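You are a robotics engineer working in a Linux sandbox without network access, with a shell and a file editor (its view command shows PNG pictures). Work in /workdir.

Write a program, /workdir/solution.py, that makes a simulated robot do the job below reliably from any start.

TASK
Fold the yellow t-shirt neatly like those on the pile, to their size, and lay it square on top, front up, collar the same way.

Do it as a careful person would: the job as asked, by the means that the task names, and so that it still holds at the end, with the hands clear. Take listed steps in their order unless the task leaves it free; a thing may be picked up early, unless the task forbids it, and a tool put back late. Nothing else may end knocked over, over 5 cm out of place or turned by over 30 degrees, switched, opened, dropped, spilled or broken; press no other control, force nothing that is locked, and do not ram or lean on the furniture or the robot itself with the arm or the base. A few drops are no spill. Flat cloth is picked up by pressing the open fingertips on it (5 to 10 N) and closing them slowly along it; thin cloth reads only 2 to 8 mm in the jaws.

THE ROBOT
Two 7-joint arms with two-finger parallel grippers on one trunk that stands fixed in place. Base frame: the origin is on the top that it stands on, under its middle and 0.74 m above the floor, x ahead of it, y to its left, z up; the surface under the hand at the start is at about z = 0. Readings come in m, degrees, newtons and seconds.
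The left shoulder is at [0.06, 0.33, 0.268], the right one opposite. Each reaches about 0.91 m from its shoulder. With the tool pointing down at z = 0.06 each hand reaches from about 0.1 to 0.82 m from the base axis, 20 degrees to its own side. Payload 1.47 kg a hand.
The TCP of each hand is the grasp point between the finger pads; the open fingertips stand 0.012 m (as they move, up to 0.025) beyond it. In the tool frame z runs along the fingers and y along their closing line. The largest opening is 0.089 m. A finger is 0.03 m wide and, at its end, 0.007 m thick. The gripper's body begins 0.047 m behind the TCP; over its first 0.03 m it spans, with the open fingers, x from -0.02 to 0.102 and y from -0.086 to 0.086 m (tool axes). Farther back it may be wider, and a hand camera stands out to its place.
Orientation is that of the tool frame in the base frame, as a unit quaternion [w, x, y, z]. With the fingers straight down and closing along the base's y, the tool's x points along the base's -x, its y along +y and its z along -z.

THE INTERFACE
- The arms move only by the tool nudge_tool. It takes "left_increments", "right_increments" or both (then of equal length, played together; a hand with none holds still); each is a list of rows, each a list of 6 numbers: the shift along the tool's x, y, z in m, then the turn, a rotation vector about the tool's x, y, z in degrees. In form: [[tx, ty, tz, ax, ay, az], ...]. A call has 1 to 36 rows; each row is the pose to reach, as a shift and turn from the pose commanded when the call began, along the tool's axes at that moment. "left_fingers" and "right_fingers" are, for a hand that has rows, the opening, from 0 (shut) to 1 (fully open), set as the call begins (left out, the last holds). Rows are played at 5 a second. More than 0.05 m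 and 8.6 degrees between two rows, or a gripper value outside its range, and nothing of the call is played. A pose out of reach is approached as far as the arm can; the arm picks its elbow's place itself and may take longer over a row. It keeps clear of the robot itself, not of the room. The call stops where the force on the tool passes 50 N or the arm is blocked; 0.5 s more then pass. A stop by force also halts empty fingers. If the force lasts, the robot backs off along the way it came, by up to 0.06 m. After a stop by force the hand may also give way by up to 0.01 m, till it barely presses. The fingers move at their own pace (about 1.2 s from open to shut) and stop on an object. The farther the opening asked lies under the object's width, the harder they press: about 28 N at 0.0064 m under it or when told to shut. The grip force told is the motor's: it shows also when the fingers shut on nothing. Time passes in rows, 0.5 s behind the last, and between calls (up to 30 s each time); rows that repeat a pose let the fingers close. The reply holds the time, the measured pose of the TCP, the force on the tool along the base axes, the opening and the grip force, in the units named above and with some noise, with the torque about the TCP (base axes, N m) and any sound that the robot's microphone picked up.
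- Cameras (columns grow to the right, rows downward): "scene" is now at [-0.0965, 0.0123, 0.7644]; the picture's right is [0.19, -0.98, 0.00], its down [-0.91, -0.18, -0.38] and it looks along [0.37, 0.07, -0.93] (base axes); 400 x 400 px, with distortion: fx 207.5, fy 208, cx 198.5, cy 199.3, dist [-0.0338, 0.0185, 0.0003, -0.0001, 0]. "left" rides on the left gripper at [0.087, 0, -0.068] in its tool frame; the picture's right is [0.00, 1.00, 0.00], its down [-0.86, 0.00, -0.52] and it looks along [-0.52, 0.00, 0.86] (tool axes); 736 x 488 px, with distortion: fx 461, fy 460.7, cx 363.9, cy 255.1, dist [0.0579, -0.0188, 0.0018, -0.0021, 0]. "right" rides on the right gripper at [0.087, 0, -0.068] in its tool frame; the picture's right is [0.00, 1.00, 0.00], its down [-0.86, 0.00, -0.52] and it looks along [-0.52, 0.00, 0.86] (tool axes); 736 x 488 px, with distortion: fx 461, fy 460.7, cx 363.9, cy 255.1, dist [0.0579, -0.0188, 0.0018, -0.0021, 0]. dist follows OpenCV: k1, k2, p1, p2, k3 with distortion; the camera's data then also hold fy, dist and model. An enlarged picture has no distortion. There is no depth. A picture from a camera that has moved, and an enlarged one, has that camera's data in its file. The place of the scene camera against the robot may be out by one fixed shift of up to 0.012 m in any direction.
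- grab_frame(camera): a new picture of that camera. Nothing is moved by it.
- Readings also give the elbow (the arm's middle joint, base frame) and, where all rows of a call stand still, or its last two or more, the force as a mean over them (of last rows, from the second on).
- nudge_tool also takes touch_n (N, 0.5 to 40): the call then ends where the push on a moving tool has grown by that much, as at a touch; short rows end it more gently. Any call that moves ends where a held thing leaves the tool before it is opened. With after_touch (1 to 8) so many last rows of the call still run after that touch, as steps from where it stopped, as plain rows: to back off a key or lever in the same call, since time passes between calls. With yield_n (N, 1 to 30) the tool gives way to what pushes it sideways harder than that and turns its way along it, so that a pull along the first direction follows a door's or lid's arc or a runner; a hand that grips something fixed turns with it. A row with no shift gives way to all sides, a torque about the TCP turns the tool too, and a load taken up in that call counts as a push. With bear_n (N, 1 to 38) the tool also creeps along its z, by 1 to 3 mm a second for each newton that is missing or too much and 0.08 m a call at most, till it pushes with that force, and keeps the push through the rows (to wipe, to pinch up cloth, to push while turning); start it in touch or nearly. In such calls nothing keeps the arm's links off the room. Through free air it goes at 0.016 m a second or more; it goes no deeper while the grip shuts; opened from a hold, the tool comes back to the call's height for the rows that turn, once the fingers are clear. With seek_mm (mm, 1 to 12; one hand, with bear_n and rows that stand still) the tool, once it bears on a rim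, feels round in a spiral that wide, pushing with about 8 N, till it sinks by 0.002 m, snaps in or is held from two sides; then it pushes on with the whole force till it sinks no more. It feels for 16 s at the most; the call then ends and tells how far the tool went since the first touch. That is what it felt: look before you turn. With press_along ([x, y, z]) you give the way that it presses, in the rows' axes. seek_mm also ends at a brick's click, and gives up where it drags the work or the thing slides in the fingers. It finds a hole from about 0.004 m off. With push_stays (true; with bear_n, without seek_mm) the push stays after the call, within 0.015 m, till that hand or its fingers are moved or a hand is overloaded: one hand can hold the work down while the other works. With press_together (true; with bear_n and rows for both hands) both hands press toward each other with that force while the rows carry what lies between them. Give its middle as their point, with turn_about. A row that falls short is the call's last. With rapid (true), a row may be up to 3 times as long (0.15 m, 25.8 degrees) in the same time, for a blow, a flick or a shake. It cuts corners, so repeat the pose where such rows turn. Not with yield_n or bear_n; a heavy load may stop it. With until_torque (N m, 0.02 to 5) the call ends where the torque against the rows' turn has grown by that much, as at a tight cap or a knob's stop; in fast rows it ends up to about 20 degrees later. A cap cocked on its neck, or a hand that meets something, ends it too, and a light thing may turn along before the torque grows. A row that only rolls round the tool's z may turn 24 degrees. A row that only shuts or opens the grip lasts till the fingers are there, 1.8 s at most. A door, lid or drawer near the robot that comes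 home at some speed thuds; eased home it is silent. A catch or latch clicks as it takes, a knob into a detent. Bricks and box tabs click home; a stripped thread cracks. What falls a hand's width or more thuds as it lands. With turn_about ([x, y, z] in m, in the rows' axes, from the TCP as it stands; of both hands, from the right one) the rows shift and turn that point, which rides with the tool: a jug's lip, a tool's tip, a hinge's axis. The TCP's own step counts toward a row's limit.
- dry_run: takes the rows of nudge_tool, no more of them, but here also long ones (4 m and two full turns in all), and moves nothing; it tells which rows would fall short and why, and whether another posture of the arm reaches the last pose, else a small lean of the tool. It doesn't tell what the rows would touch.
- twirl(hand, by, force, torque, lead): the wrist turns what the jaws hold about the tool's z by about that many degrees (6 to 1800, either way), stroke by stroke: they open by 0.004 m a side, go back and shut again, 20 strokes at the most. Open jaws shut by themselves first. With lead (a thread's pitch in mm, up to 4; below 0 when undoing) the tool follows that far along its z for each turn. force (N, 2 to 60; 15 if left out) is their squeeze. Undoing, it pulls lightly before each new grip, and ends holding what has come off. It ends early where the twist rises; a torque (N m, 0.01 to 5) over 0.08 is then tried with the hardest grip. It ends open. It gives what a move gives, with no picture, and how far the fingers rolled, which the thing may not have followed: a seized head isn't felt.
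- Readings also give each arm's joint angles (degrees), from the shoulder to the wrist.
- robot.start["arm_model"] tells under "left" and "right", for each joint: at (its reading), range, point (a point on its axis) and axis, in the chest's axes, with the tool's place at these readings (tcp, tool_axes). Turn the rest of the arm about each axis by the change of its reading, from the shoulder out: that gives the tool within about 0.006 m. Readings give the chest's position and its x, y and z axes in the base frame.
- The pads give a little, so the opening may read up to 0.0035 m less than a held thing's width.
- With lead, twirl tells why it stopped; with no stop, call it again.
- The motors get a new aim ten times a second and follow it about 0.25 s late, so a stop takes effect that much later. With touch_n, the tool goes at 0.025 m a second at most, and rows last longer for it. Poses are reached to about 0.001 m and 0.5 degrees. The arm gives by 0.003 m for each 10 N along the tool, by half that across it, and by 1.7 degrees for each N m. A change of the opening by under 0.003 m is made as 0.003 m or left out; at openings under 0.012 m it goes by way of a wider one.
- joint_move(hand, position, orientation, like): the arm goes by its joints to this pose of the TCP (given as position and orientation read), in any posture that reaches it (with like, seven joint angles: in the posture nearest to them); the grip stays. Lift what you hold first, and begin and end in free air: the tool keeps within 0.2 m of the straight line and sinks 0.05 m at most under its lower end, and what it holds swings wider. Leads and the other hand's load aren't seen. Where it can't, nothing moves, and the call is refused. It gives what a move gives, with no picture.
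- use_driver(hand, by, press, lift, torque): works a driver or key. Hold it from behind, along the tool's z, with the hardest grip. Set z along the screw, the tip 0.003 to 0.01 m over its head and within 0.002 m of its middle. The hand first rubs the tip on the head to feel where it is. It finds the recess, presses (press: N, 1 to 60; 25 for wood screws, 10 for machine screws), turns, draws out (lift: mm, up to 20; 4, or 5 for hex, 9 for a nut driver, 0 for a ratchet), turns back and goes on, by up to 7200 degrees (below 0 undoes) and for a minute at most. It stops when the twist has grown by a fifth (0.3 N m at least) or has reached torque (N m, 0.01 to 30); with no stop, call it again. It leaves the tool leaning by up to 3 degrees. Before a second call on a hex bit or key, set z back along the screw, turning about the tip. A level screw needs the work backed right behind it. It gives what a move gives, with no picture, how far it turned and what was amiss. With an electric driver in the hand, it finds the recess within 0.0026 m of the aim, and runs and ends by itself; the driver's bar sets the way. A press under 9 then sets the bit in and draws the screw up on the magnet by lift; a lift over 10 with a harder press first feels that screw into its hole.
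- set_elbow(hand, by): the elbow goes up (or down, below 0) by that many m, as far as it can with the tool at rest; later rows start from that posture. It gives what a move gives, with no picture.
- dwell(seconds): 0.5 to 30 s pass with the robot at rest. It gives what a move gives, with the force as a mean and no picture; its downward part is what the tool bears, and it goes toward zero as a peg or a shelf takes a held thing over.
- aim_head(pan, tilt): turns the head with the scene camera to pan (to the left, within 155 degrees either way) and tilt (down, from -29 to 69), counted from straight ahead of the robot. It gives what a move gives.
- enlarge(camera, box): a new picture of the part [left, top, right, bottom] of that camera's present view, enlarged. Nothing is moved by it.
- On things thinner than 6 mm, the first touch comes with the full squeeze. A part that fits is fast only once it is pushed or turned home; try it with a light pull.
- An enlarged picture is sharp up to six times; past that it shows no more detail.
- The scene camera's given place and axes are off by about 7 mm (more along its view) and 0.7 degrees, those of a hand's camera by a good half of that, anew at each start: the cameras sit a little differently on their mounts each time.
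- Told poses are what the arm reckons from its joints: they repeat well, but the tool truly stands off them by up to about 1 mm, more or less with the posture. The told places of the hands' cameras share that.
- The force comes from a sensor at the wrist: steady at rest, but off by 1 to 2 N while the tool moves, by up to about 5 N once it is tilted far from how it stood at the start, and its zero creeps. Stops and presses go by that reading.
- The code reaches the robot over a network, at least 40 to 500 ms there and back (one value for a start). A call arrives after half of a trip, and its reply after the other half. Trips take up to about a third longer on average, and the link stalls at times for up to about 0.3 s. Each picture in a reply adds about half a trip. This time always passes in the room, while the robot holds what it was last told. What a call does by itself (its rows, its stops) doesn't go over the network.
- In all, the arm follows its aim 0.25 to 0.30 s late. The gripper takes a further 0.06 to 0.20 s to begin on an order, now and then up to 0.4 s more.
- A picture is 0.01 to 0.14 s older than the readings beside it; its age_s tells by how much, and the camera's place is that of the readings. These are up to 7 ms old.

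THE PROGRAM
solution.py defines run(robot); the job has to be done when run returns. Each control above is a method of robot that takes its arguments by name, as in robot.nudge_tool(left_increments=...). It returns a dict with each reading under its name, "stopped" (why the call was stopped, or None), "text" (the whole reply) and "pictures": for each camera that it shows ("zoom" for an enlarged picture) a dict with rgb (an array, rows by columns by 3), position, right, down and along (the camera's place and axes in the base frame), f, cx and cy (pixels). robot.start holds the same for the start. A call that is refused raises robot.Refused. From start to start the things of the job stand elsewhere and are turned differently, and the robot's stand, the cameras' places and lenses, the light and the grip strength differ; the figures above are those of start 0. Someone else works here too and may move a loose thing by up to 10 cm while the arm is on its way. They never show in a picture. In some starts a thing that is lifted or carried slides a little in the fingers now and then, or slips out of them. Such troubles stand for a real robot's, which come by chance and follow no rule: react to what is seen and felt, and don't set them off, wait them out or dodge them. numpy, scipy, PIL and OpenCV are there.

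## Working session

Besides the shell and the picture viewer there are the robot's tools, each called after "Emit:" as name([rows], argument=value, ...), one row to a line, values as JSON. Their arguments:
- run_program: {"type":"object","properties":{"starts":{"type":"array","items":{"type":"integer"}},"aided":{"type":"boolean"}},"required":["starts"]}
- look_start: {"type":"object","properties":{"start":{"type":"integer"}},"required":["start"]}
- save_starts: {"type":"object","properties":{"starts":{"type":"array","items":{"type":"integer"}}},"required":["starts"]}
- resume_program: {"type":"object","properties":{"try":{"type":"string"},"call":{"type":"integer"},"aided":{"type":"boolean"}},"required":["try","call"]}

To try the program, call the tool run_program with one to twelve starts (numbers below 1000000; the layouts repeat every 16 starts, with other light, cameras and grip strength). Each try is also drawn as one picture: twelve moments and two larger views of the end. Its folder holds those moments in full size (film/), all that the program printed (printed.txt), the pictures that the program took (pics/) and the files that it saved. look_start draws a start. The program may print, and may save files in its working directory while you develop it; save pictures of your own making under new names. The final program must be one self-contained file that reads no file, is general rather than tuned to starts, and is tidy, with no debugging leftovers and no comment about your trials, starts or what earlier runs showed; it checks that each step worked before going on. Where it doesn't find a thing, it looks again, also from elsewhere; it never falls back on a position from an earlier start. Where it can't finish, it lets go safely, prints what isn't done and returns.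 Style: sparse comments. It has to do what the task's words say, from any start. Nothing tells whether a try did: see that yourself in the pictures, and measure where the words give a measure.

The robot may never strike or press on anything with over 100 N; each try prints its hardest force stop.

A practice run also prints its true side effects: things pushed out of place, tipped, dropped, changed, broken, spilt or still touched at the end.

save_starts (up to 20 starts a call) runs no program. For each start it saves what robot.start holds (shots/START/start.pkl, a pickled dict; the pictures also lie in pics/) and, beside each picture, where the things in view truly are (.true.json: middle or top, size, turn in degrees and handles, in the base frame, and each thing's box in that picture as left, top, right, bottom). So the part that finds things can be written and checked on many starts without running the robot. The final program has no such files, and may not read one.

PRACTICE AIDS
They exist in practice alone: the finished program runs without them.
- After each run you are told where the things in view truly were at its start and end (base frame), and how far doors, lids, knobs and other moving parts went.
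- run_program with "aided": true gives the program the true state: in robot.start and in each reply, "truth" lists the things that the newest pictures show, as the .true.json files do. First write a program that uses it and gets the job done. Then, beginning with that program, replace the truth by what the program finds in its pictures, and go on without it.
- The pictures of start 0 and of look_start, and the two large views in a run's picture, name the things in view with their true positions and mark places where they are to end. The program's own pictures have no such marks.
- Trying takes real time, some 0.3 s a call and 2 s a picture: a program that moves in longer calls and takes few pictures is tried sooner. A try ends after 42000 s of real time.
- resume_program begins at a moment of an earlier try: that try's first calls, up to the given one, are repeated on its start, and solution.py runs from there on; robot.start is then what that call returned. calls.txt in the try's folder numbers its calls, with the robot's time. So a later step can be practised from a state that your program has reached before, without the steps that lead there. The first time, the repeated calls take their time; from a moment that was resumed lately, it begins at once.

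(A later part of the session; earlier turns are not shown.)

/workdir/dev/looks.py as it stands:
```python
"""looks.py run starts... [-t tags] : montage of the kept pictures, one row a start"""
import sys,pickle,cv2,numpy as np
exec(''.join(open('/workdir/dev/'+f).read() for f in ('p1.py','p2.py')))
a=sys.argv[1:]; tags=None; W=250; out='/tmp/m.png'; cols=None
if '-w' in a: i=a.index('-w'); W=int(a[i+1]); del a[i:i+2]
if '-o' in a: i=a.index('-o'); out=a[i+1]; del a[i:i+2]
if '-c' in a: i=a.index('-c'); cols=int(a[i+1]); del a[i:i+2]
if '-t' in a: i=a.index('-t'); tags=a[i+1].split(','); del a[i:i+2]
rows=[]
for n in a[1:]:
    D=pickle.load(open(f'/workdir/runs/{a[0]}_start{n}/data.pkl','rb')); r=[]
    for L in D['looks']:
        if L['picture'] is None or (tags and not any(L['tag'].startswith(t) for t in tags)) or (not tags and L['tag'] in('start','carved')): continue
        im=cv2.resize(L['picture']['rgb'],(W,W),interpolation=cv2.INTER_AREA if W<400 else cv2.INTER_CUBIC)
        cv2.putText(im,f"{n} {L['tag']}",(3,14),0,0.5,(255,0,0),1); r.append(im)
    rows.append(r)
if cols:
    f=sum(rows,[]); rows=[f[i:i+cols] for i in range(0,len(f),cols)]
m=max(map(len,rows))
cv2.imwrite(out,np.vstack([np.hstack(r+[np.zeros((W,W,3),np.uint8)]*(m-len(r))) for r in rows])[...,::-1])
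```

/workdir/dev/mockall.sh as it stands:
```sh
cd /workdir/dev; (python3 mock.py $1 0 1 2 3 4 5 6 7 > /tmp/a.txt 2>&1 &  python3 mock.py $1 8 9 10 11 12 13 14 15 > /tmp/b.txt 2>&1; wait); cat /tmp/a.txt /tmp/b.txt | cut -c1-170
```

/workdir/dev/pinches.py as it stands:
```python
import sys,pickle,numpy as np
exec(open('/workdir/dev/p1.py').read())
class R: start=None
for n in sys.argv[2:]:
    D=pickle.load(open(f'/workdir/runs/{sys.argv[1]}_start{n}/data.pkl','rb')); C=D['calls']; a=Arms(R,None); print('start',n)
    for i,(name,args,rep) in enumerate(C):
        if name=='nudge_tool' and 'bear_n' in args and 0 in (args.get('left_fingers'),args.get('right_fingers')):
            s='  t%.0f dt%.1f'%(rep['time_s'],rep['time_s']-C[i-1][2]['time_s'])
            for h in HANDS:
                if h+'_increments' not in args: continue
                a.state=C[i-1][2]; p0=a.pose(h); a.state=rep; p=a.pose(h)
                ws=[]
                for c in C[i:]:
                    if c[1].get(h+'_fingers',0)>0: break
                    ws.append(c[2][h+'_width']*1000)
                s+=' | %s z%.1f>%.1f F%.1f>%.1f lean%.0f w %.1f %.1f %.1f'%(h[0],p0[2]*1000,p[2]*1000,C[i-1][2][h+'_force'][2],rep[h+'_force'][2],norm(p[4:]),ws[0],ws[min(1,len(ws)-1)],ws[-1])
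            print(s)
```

```bash
cd /workdir; python3 dev/rect.py 013 "0,1,2,3,4,5,6,7,13,14,15:end" -w 420 -c 4 -o /tmp/m.png; python3 dev/rect.py 013 "0,1,2,3,4,5,6,7,8,13,14,15:strip" -w 420 -c 4 -o /tmp/m2.png; python3 dev/rect.py 013 "0,1,2,3,4,5,6,7,8,13,14,15:hem laid" -w 420 -c 4 -o /tmp/m3.png; python3 dev/pinches.py 013 0 1 2 3 4 5 6 7 8 13 14 15 | cut -c1-150
```

```text
start 0
  t50 dt5.8 | l z7.7>7.7 F5.9>6.7 lean20 w 5.3 5.3 4.7 | r z6.0>5.6 F4.8>6.1 lean3 w 4.0 4.0 3.7
  t51 dt0.9 | l z7.7>7.7 F6.7>6.7 lean20 w 5.3 5.3 4.7 | r z5.6>5.6 F6.1>6.1 lean3 w 4.0 4.0 3.7
  t52 dt0.9 | l z7.7>7.7 F6.7>6.7 lean20 w 5.3 5.3 4.7 | r z5.6>5.6 F6.1>6.2 lean3 w 4.0 4.0 3.7
  t106 dt5.8 | l z1.9>2.8 F6.5>6.0 lean0 w 6.8 6.8 3.1 | r z2.9>4.0 F6.1>5.9 lean0 w 5.6 5.6 5.3
  t107 dt0.9 | l z2.8>2.8 F6.0>6.0 lean0 w 6.8 6.8 3.1 | r z4.0>4.0 F5.9>5.8 lean0 w 5.6 5.6 5.3
  t108 dt1.0 | l z2.8>2.8 F6.0>6.0 lean0 w 6.8 3.7 3.1 | r z4.0>4.0 F5.8>5.8 lean0 w 5.6 5.3 5.3
  t151 dt5.7 | l z5.8>5.8 F4.5>6.2 lean0 w 5.6 5.6 5.6 | r z2.3>3.3 F6.6>6.1 lean0 w 5.9 5.9 3.7
  t152 dt1.0 | l z5.8>5.8 F6.2>6.0 lean0 w 5.6 5.6 5.6 | r z3.3>3.3 F6.1>6.2 lean0 w 5.9 5.9 3.7
  t153 dt0.9 | l z5.8>5.8 F6.0>6.2 lean0 w 5.6 5.6 5.6 | r z3.3>3.3 F6.2>6.2 lean0 w 5.9 3.7 3.7
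  t201 dt5.7 | l z2.6>4.7 F5.6>8.1 lean0 w 6.8 6.8 6.5 | r z2.3>4.5 F9.3>7.7 lean1 w 5.9 5.9 5.9
  t210 dt2.5 | r z0.1>4.1 F11.1>11.3 lean1 w 6.8 6.8 6.5
start 1
  t41 dt2.4 | l z5.9>5.6 F4.7>7.4 lean0 w 4.4 4.1 4.1 | r z2.9>2.8 F7.0>4.7 lean0 w 4.4 4.1 4.1
  t84 dt2.4 | l z2.2>3.6 F6.8>4.4 lean0 w 4.1 4.1 4.1 | r z2.1>3.0 F6.3>5.6 lean1 w 3.6 3.6 3.6
  t141 dt5.6 | l z1.9>2.9 F8.2>6.2 lean0 w 4.4 4.4 4.4 | r z3.9>4.4 F4.2>6.0 lean0 w 4.4 4.4 4.4
  t142 dt0.8 | l z2.9>2.9 F6.2>6.1 lean0 w 4.4 4.4 4.4 | r z4.4>4.4 F6.0>5.8 lean0 w 4.4 4.4 4.4
  t143 dt0.8 | l z2.9>2.9 F6.1>6.1 lean0 w 4.4 4.4 4.4 | r z4.4>4.4 F5.8>5.8 lean0 w 4.4 4.4 4.4
  t184 dt2.2 | l z2.3>5.0 F7.1>8.1 lean0 w 6.5 6.5 6.5 | r z2.1>4.7 F10.5>7.4 lean0 w 7.1 6.8 6.5
start 2
  t43 dt2.4 | l z5.6>5.2 F6.0>6.1 lean0 w 4.5 4.5 4.5 | r z3.0>2.9 F5.2>5.9 lean0 w 3.9 3.6 3.6
  t80 dt1.6 | l z1.9>2.7 F5.7>6.5 lean0 w 3.6 3.6 3.6 | r z2.3>3.2 F4.8>5.8 lean0 w 3.6 3.6 3.6
  t134 dt5.6 | l z1.7>2.4 F8.3>7.8 lean0 w 5.6 5.6 5.3 | r z2.4>3.2 F5.9>7.7 lean0 w 4.8 4.8 4.8
  t135 dt0.8 | l z2.4>2.6 F7.8>5.4 lean0 w 5.6 5.6 5.3 | r z3.2>3.3 F7.7>5.4 lean0 w 4.8 4.8 4.8
  t136 dt0.8 | l z2.6>2.6 F5.4>5.5 lean0 w 5.6 5.3 5.3 | r z3.3>3.3 F5.4>5.4 lean0 w 4.8 4.8 4.8
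  t179 dt2.4 | l z1.5>5.8 F7.6>7.7 lean0 w 6.7 6.4 6.4 | r z1.1>5.0 F8.3>9.2 lean1 w 6.7 6.7 6.4
start 3
  t48 dt5.7 | l z6.6>6.5 F5.3>6.0 lean0 w 4.9 4.9 4.3 | r z2.9>3.0 F8.2>6.3 lean0 w 4.1 4.1 4.1
  t48 dt0.9 | l z6.5>6.5 F6.0>6.1 lean0 w 4.9 4.9 4.3 | r z3.0>3.0 F6.3>6.3 lean0 w 4.1 4.1 4.1
  t50 dt1.0 | l z6.5>6.5 F6.1>6.0 lean0 w 4.9 4.3 4.3 | r z3.0>3.0 F6.3>6.1 lean0 w 4.1 4.1 4.1
  t93 dt5.7 | l z3.6>3.6 F5.0>6.7 lean1 w 3.5 3.5 2.7 | r z3.7>3.7 F7.1>5.9 lean0 w 3.5 3.5 3.2
  t94 dt1.0 | l z3.6>3.6 F6.7>6.6 lean1 w 3.5 3.5 2.7 | r z3.7>3.7 F5.9>5.7 lean0 w 3.5 3.5 3.2
  t95 dt0.9 | l z3.6>3.7 F6.6>5.4 lean1 w 3.5 3.2 2.7 | r z3.7>3.7 F5.7>5.9 lean0 w 3.5 3.5 3.2
  t156 dt5.8 | l z0.9>3.2 F7.8>5.2 lean0 w 5.7 5.7 5.1 | r z1.2>3.5 F6.2>6.0 lean1 w 5.9 5.9 5.7
  t157 dt0.9 | l z3.2>3.2 F5.2>5.2 lean0 w 5.7 5.7 5.1 | r z3.5>3.5 F6.0>6.0 lean1 w 5.9 5.9 5.7
  t158 dt0.9 | l z3.2>3.1 F5.2>7.4 lean0 w 5.7 5.1 5.1 | r z3.5>3.5 F6.0>5.9 lean1 w 5.9 5.7 5.7
  t202 dt2.4 | l z2.7>4.8 F7.8>7.6 lean0 w 5.7 5.7 5.7 | r z2.6>4.9 F10.6>8.9 lean0 w 5.9 5.9 5.9
  t210 dt2.7 | l z0.7>4.7 F10.3>12.4 lean1 w 7.3 6.5 6.5 | r z0.7>4.8 F11.5>10.8 lean1 w 6.7 6.5 6.5
start 4
  t49 dt2.7 | l z5.3>5.0 F5.3>6.5 lean1 w 4.8 4.8 4.8 | r z2.7>2.7 F7.5>5.4 lean0 w 4.0 4.0 4.0
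  t97 dt5.9 | l z0.6>3.3 F6.4>5.7 lean3 w 4.4 4.4 4.0 | r z0.8>3.2 F7.4>5.7 lean2 w 4.4 4.4 4.4
  t98 dt1.1 | l z3.3>3.2 F5.7>8.0 lean2 w 4.4 4.4 4.0 | r z3.2>3.1 F5.7>7.4 lean2 w 4.4 4.4 4.4
  t100 dt1.1 | l z3.2>3.3 F8.0>5.7 lean3 w 4.4 4.0 4.0 | r z3.1>3.3 F7.4>5.5 lean2 w 4.4 4.4 4.4
  t156 dt2.9 | l z0.4>2.6 F8.3>4.7 lean0 w 4.8 4.8 4.8 | r z3.6>6.0 F4.6>5.2 lean1 w 6.8 6.4 6.4
  t204 dt2.7 | l z0.5>4.5 F7.6>9.1 lean0 w 7.2 7.2 7.2 | r z0.7>4.5 F7.8>7.7 lean1 w 6.8 6.4 6.4
start 5
  t43 dt2.4 | l z5.8>5.6 F5.5>6.4 lean0 w 4.6 4.6 4.6 | r z3.0>3.2 F5.7>6.1 lean0 w 4.9 4.6 4.6
  t83 dt3.0 | l z1.5>3.6 F4.1>5.4 lean0 w 3.4 3.4 3.4 | r z0.6>2.4 F6.4>6.0 lean0 w 4.9 4.6 4.6
  t135 dt5.6 | l z3.0>3.2 F6.6>5.7 lean0 w 3.4 3.4 3.4 | r z2.3>2.5 F6.6>6.0 lean0 w 4.2 4.2 4.2
  t136 dt0.8 | l z3.2>3.2 F5.7>5.7 lean0 w 3.4 3.4 3.4 | r z2.5>2.4 F6.0>6.0 lean0 w 4.2 4.2 4.2
  t137 dt0.8 | l z3.2>3.2 F5.7>5.9 lean0 w 3.4 3.4 3.4 | r z2.4>2.5 F6.0>6.0 lean0 w 4.2 4.2 4.2
  t184 dt5.7 | l z3.3>5.0 F7.8>8.1 lean1 w 6.1 4.9 4.9 | r z2.5>4.6 F9.0>7.7 lean1 w 6.8 6.1 5.3
start 6
  t45 dt5.8 | l z2.7>2.5 F5.4>5.7 lean1 w 4.4 4.4 3.9 | r z6.1>6.3 F5.3>6.3 lean1 w 4.4 4.4 3.9
  t46 dt1.0 | l z2.5>2.5 F5.7>5.9 lean1 w 4.4 4.4 3.9 | r z6.3>6.3 F6.3>6.3 lean1 w 4.4 4.4 3.9
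  t47 dt0.9 | l z2.5>2.5 F5.9>5.7 lean1 w 4.4 3.9 3.9 | r z6.3>6.5 F6.3>5.0 lean1 w 4.4 3.9 3.9
  t87 dt2.4 | l z2.4>2.7 F7.4>6.0 lean1 w 3.7 3.7 3.2 | r z4.3>4.5 F7.2>6.3 lean1 w 2.8 2.8 2.8
  t94 dt2.8 | r z3.1>4.5 F8.9>9.3 lean1 w 3.7 3.7 3.7
  t141 dt5.8 | l z4.4>5.0 F4.9>5.1 lean0 w 6.0 6.0 5.5 | r z3.2>4.1 F6.5>5.9 lean0 w 3.9 3.9 3.9
  t142 dt1.0 | l z5.0>4.8 F5.1>7.2 lean0 w 6.0 6.0 5.5 | r z4.1>4.1 F5.9>5.6 lean0 w 3.9 3.9 3.9
  t143 dt1.0 | l z4.8>5.0 F7.2>5.1 lean0 w 6.0 6.0 5.5 | r z4.1>4.1 F5.6>5.5 lean0 w 3.9 3.9 3.9
  t189 dt5.8 | l z1.5>4.3 F6.4>8.9 lean0 w 7.1 6.9 6.9 | r z2.1>5.7 F10.6>8.1 lean1 w 6.0 6.0 5.5
start 7
  t42 dt2.5 | l z2.9>2.8 F7.1>6.5 lean0 w 4.0 4.0 4.0 | r z6.0>5.7 F5.3>6.5 lean1 w 4.4 4.0 4.0
  t89 dt5.8 | l z2.8>3.8 F6.0>5.9 lean1 w 4.4 4.4 4.0 | r z4.5>5.7 F4.7>6.2 lean1 w 6.8 6.8 5.2
  t90 dt0.9 | l z3.8>3.8 F5.9>5.8 lean1 w 4.4 4.4 4.0 | r z5.7>5.8 F6.2>6.1 lean1 w 6.8 6.8 5.2
  t91 dt1.0 | l z3.8>3.8 F5.8>6.0 lean1 w 4.4 4.0 4.0 | r z5.8>5.8 F6.1>6.2 lean1 w 6.8 5.2 5.2
  t132 dt2.5 | l z3.1>3.7 F7.1>6.8 lean5 w 4.0 4.0 4.0 | r z1.9>2.8 F6.4>6.7 lean1 w 4.0 3.6 3.6
  t177 dt2.3 | l z2.3>4.2 F6.9>8.6 lean12 w 6.4 6.0 6.0 | r z3.9>5.7 F7.6>8.0 lean14 w 6.4 5.2 5.2
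start 8
  t44 dt5.7 | l z7.0>6.2 F4.7>5.6 lean1 w 4.4 4.4 4.0 | r z2.7>2.9 F7.1>5.7 lean0 w 4.0 4.0 4.0
  t45 dt0.8 | l z6.2>6.2 F5.6>5.8 lean1 w 4.4 4.4 4.0 | r z2.9>2.9 F5.7>5.6 lean0 w 4.0 4.0 4.0
  t46 dt0.9 | l z6.2>6.2 F5.8>5.7 lean1 w 4.4 4.0 4.0 | r z2.9>2.9 F5.6>5.6 lean0 w 4.0 4.0 4.0
  t82 dt2.6 | l z1.5>2.5 F5.4>5.7 lean0 w 3.6 3.2 3.2 | r z2.6>3.5 F6.4>5.7 lean0 w 4.0 4.0 3.6
  t125 dt5.6 | l z2.8>3.9 F4.7>5.8 lean0 w 4.4 4.4 4.0 | r z1.6>3.1 F7.5>6.6 lean0 w 4.4 4.4 4.4
  t126 dt0.9 | l z3.9>3.9 F5.8>6.0 lean0 w 4.4 4.4 4.0 | r z3.1>3.1 F6.6>6.5 lean0 w 4.4 4.4 4.4
  t126 dt0.8 | l z3.9>3.9 F6.0>5.9 lean0 w 4.4 4.0 4.0 | r z3.1>3.1 F6.5>6.5 lean0 w 4.4 4.4 4.4
  t177 dt5.6 | l z6.0>8.9 F5.8>7.4 lean7 w 7.1 6.7 6.7 | r z0.1>3.6 F8.2>9.0 lean6 w 6.7 6.3 6.3
start 13
  t61 dt5.9 | l z7.0>6.9 F4.9>4.8 lean16 w 5.3 5.3 4.3 | r z5.2>4.9 F5.6>6.9 lean1 w 4.0 4.0 4.0
  t62 dt1.2 | l z6.9>6.9 F4.8>7.2 lean16 w 5.3 5.3 4.3 | r z4.9>5.0 F6.9>5.6 lean1 w 4.0 4.0 4.0
  t63 dt1.1 | l z6.9>6.9 F7.2>7.4 lean16 w 5.3 5.3 4.3 | r z5.0>5.0 F5.6>5.7 lean1 w 4.0 4.0 4.0
  t119 dt6.0 | l z2.2>2.9 F6.7>6.4 lean0 w 3.7 3.7 3.7 | r z2.7>4.0 F7.2>5.8 lean0 w 6.8 6.8 2.8
  t120 dt1.1 | l z2.9>2.9 F6.4>6.5 lean0 w 3.7 3.7 3.7 | r z4.0>4.0 F5.8>5.9 lean0 w 6.8 6.8 2.8
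  t121 dt1.1 | l z2.9>2.9 F6.5>6.4 lean0 w 3.7 3.7 3.7 | r z4.0>4.0 F5.9>5.9 lean0 w 6.8 2.8 2.8
  t166 dt3.2 | l z1.1>3.1 F5.9>5.3 lean0 w 4.3 4.0 4.0 | r z1.1>3.2 F5.9>6.1 lean0 w 4.7 4.3 4.3
  t226 dt2.7 | l z1.4>5.0 F6.0>7.6 lean0 w 6.5 6.5 5.9 | r z0.6>4.8 F9.3>8.3 lean1 w 7.1 7.1 6.8
start 14
  t48 dt5.8 | l z17.4>5.8 F7.0>6.0 lean0 w 2.4 2.4 2.4 | r z2.9>3.2 F7.6>5.1 lean0 w 3.6 3.6 3.6
  t49 dt1.0 | l z5.8>5.8 F6.0>5.9 lean0 w 2.4 2.4 2.4 | r z3.2>3.2 F5.1>5.3 lean0 w 3.6 3.6 3.6
  t50 dt1.0 | l z5.8>5.8 F5.9>5.9 lean0 w 2.4 2.4 2.4 | r z3.2>3.1 F5.3>7.2 lean0 w 3.6 3.6 3.6
  t57 dt1.8 | l z3.9>5.1 F7.4>9.0 lean0 w 4.3 4.1 4.1
  t101 dt5.8 | l z2.3>3.2 F6.4>6.0 lean1 w 3.6 3.6 3.6 | r z2.2>3.0 F7.2>5.8 lean0 w 4.1 4.1 4.1
  t102 dt1.0 | l z3.2>3.2 F6.0>5.9 lean1 w 3.6 3.6 3.6 | r z3.0>3.0 F5.8>5.8 lean0 w 4.1 4.1 4.1
  t103 dt1.0 | l z3.2>3.2 F5.9>6.0 lean1 w 3.6 3.6 3.6 | r z3.0>3.0 F5.8>5.9 lean0 w 4.1 4.1 4.1
  t166 dt5.8 | l z2.6>3.1 F6.5>5.9 lean0 w 3.6 3.6 3.6 | r z3.0>3.2 F6.6>6.2 lean1 w 4.1 4.1 4.1
  t167 dt1.0 | l z3.1>3.1 F5.9>6.0 lean0 w 3.6 3.6 3.6 | r z3.2>3.2 F6.2>6.1 lean1 w 4.1 4.1 4.1
  t168 dt1.0 | l z3.1>3.1 F6.0>5.9 lean0 w 3.6 3.6 3.6 | r z3.2>3.2 F6.1>6.2 lean1 w 4.1 4.1 4.1
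  t217 dt5.8 | l z3.7>4.5 F6.2>8.4 lean0 w 6.0 6.0 5.2 | r z4.1>4.7 F7.0>6.9 lean1 w 6.0 6.0 4.8
  t218 dt1.0 | l z4.5>4.5 F8.4>8.4 lean0 w 6.0 6.0 5.2 | r z4.7>4.5 F6.9>9.9 lean1 w 6.0 6.0 4.8
  t219 dt1.0 | l z4.5>4.6 F8.4>7.3 lean0 w 6.0 5.6 5.2 | r z4.5>4.7 F9.9>6.6 lean1 w 6.0 4.8 4.8
start 15
  t55 dt6.0 | l z6.3>6.3 F6.4>6.1 lean12 w 3.6 3.6 3.3 | r z6.2>6.4 F4.9>6.5 lean1 w 4.5 4.5 3.9
  t56 dt1.0 | l z6.3>6.3 F6.1>5.9 lean12 w 3.6 3.6 3.3 | r z6.4>6.6 F6.5>5.5 lean1 w 4.5 4.5 3.9
  t57 dt1.1 | l z6.3>6.3 F5.9>6.2 lean12 w 3.6 3.6 3.3 | r z6.6>6.6 F5.5>5.5 lean1 w 4.5 4.5 3.9
  t108 dt5.9 | l z1.2>3.2 F6.6>4.9 lean0 w 4.5 4.5 4.5 | r z3.7>5.5 F5.0>6.0 lean4 w 3.6 3.6 3.6
  t109 dt1.1 | l z3.2>3.2 F4.9>4.7 lean0 w 4.5 4.8 4.5 | r z5.5>5.5 F6.0>6.0 lean4 w 3.6 3.6 3.6
  t110 dt1.1 | l z3.2>3.1 F4.7>7.4 lean0 w 4.8 4.5 4.5 | r z5.5>5.5 F6.0>6.0 lean4 w 3.6 3.6 3.6
  t158 dt2.6 | l z5.0>5.8 F5.9>5.6 lean0 w 4.5 3.9 3.9 | r z2.3>2.9 F5.5>6.4 lean1 w 3.9 3.6 3.6
  t212 dt2.7 | l z4.6>5.2 F5.3>7.7 lean0 w 6.3 6.0 6.0 | r z3.0>4.7 F7.9>8.1 lean2 w 7.5 6.9 6.9
```

View /tmp/m.png

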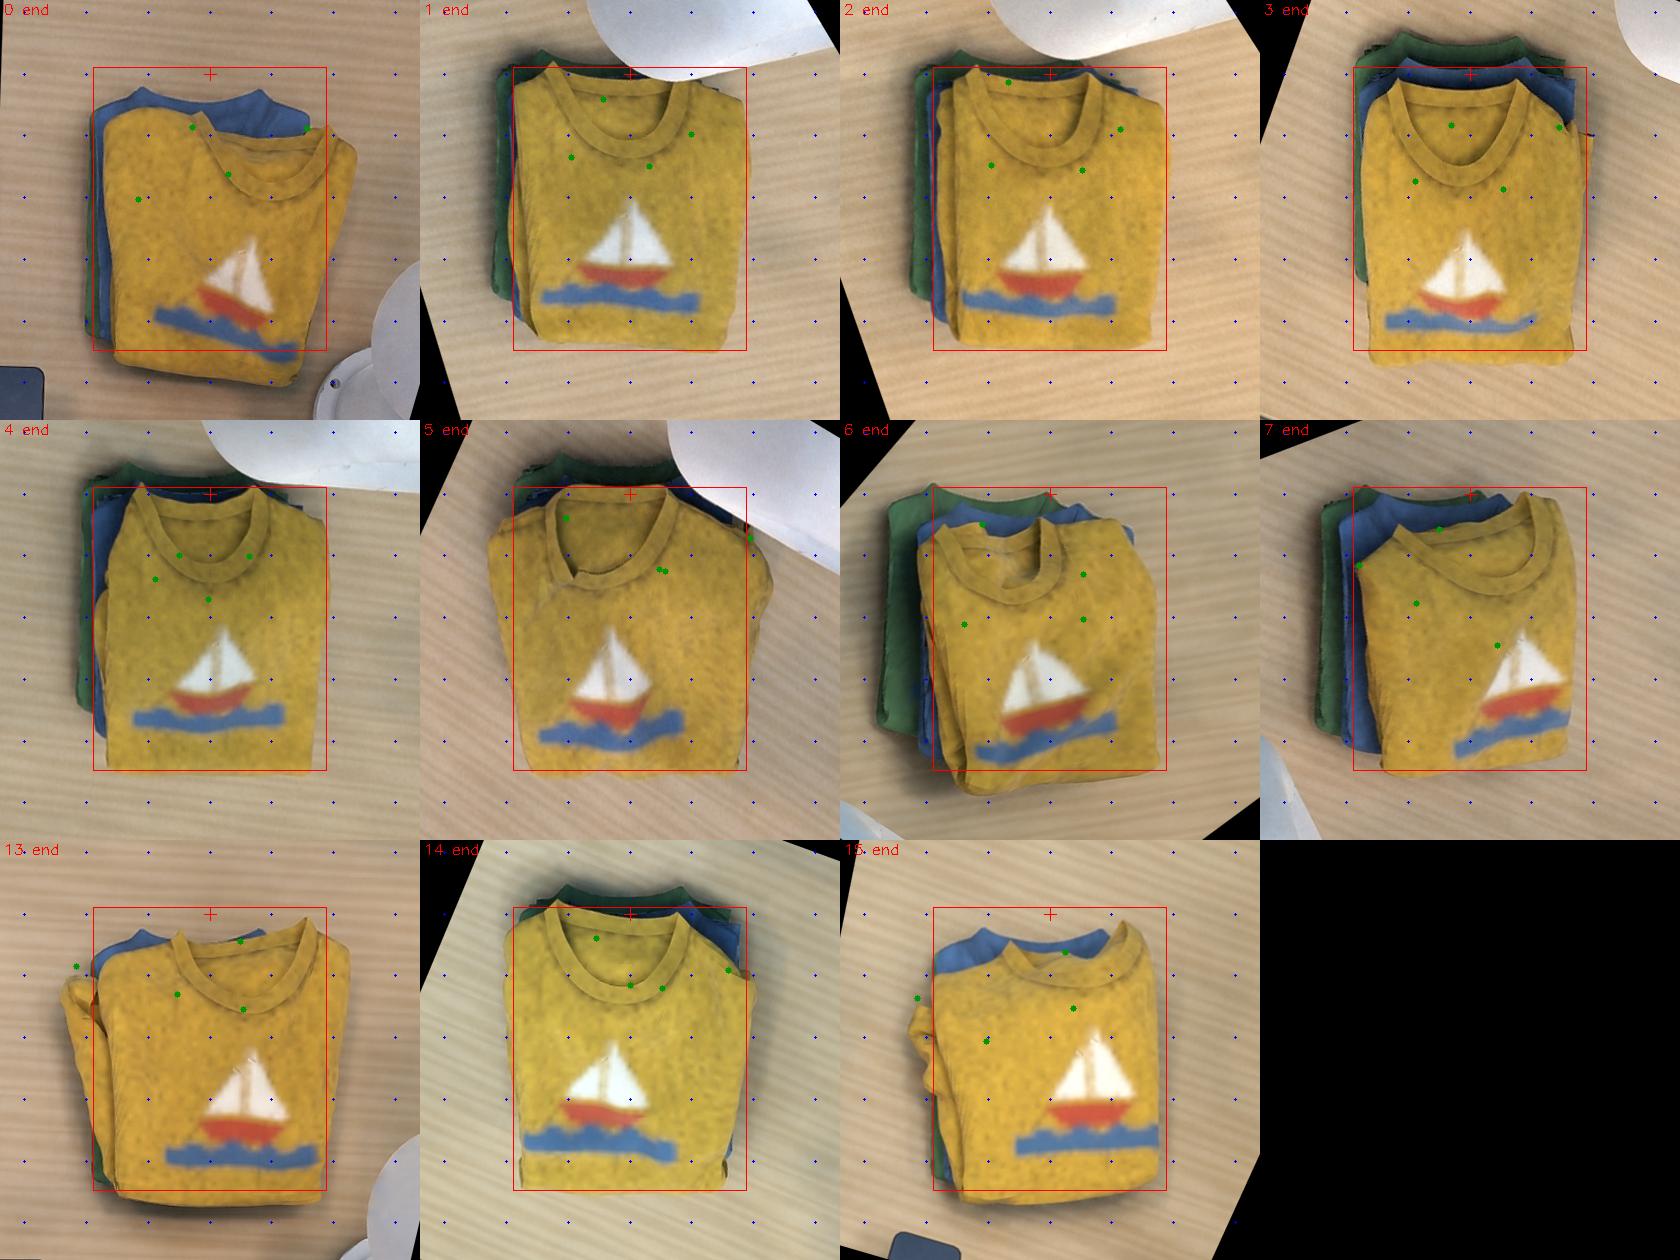

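View /tmp/m2.png

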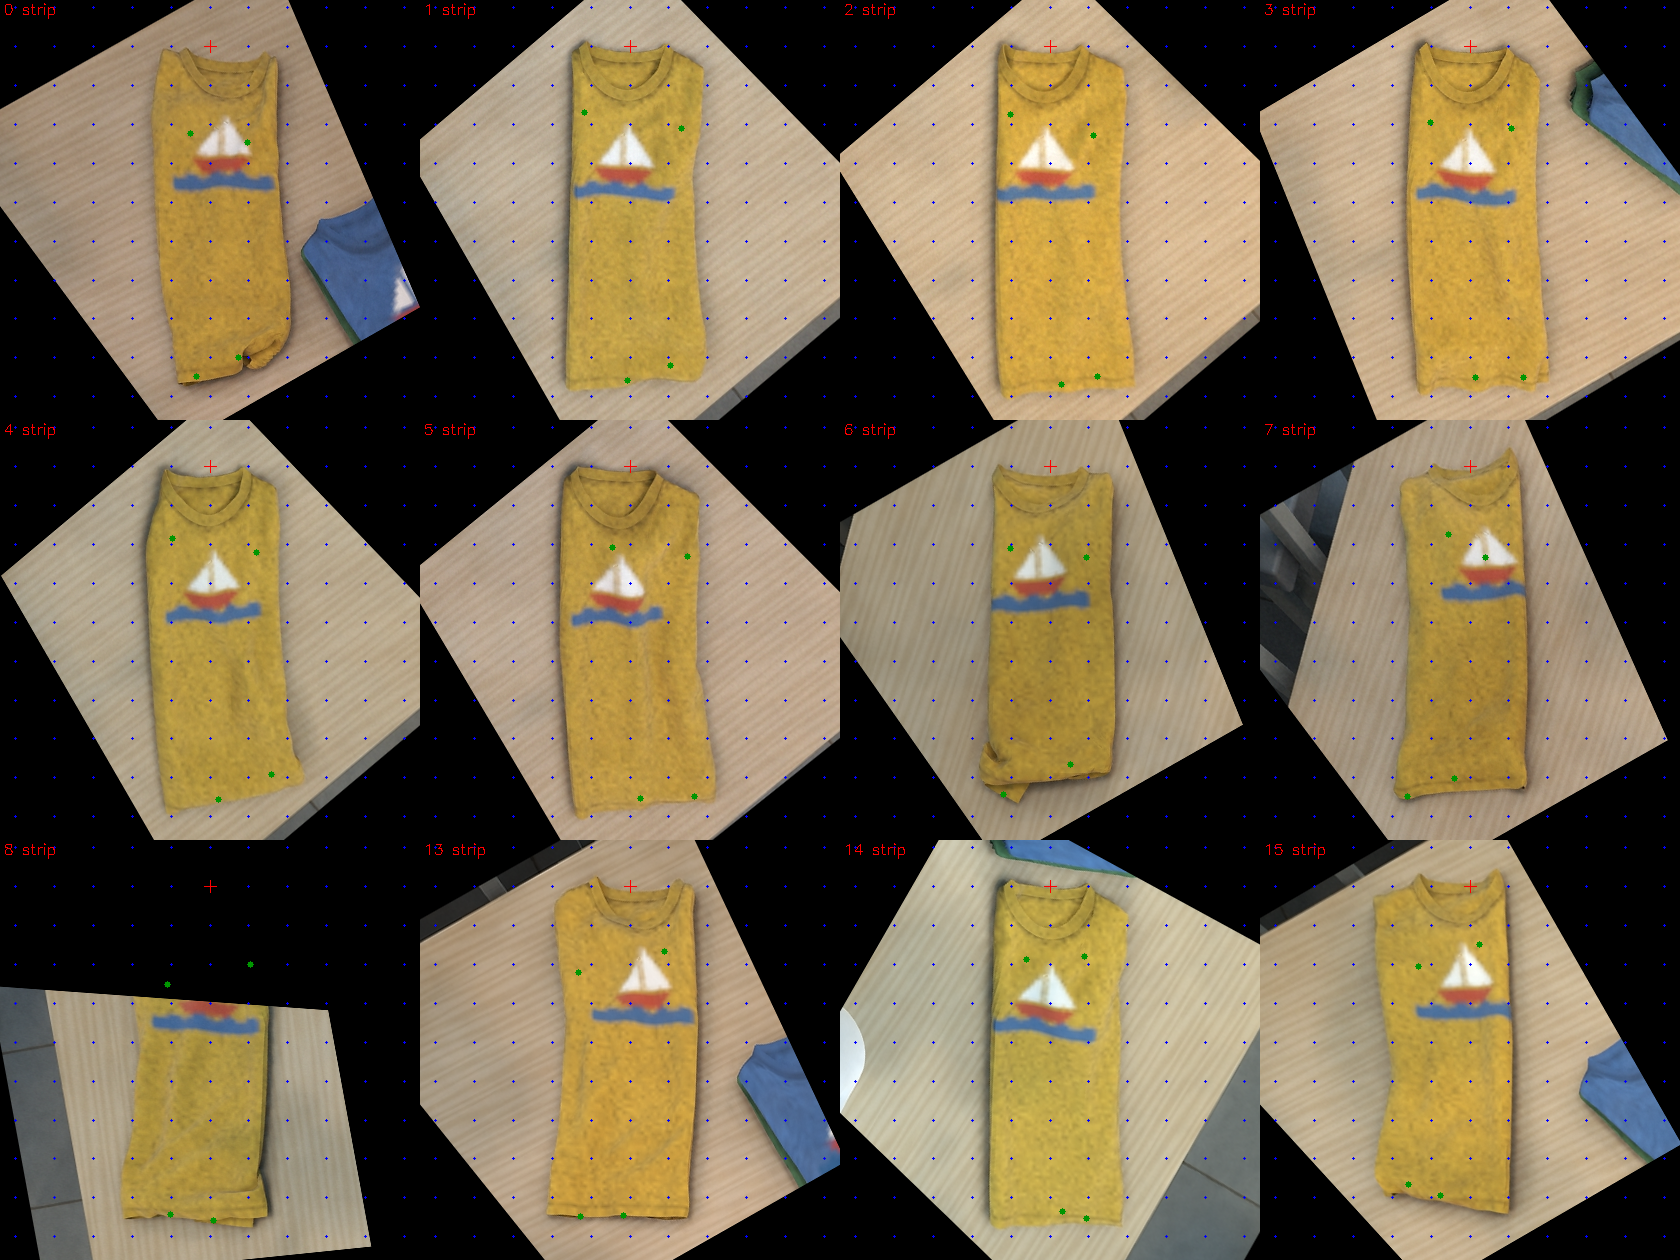

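View /tmp/m3.png

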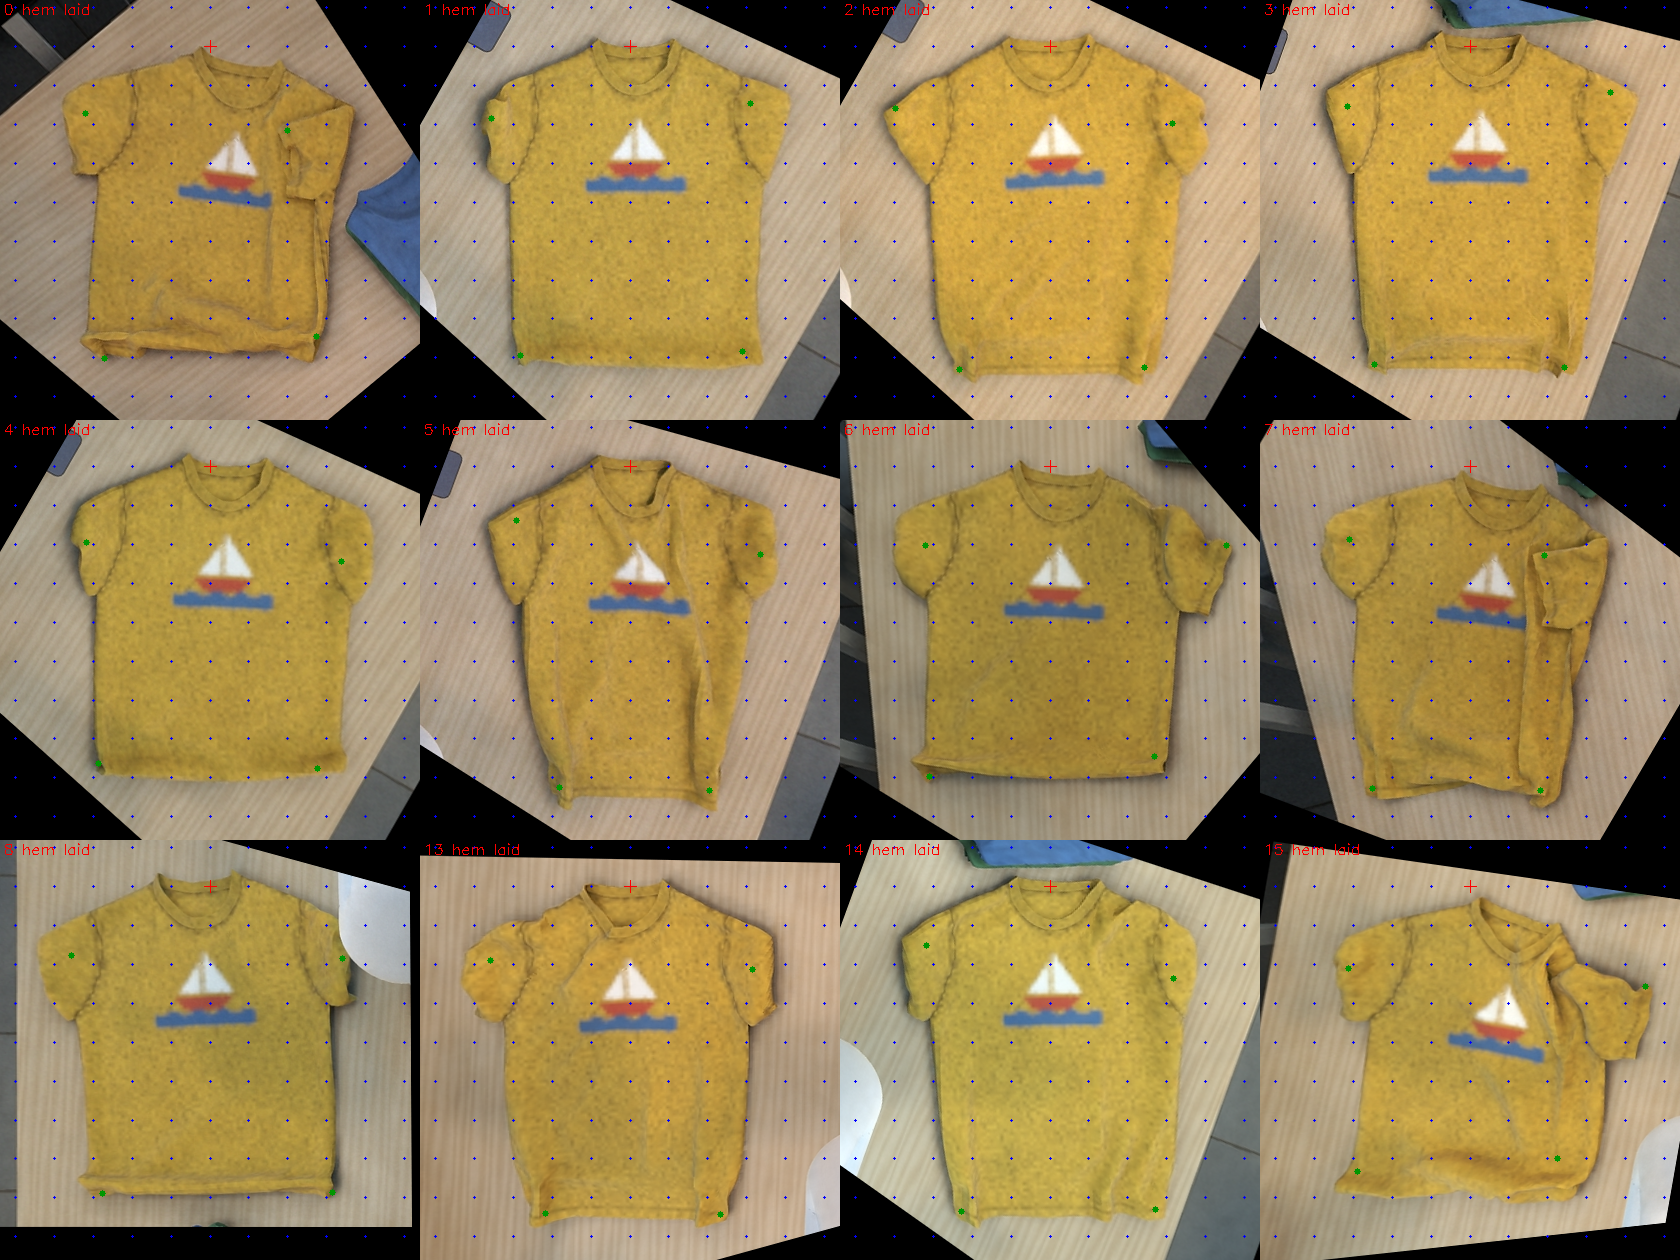

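```bash
cd /workdir
cp solution.py dev/old/sol013.py; python3 dev/rect.py 013 "0,1,2,3,4,5,6,7,8,13,14,15:cuffs laid" -w 400 -c 4 -o /tmp/m.png; python3 dev/looks.py 013 0 1 7 15 -t hang -w 330 -o /tmp/m2.png
```

```text
(no output)
```

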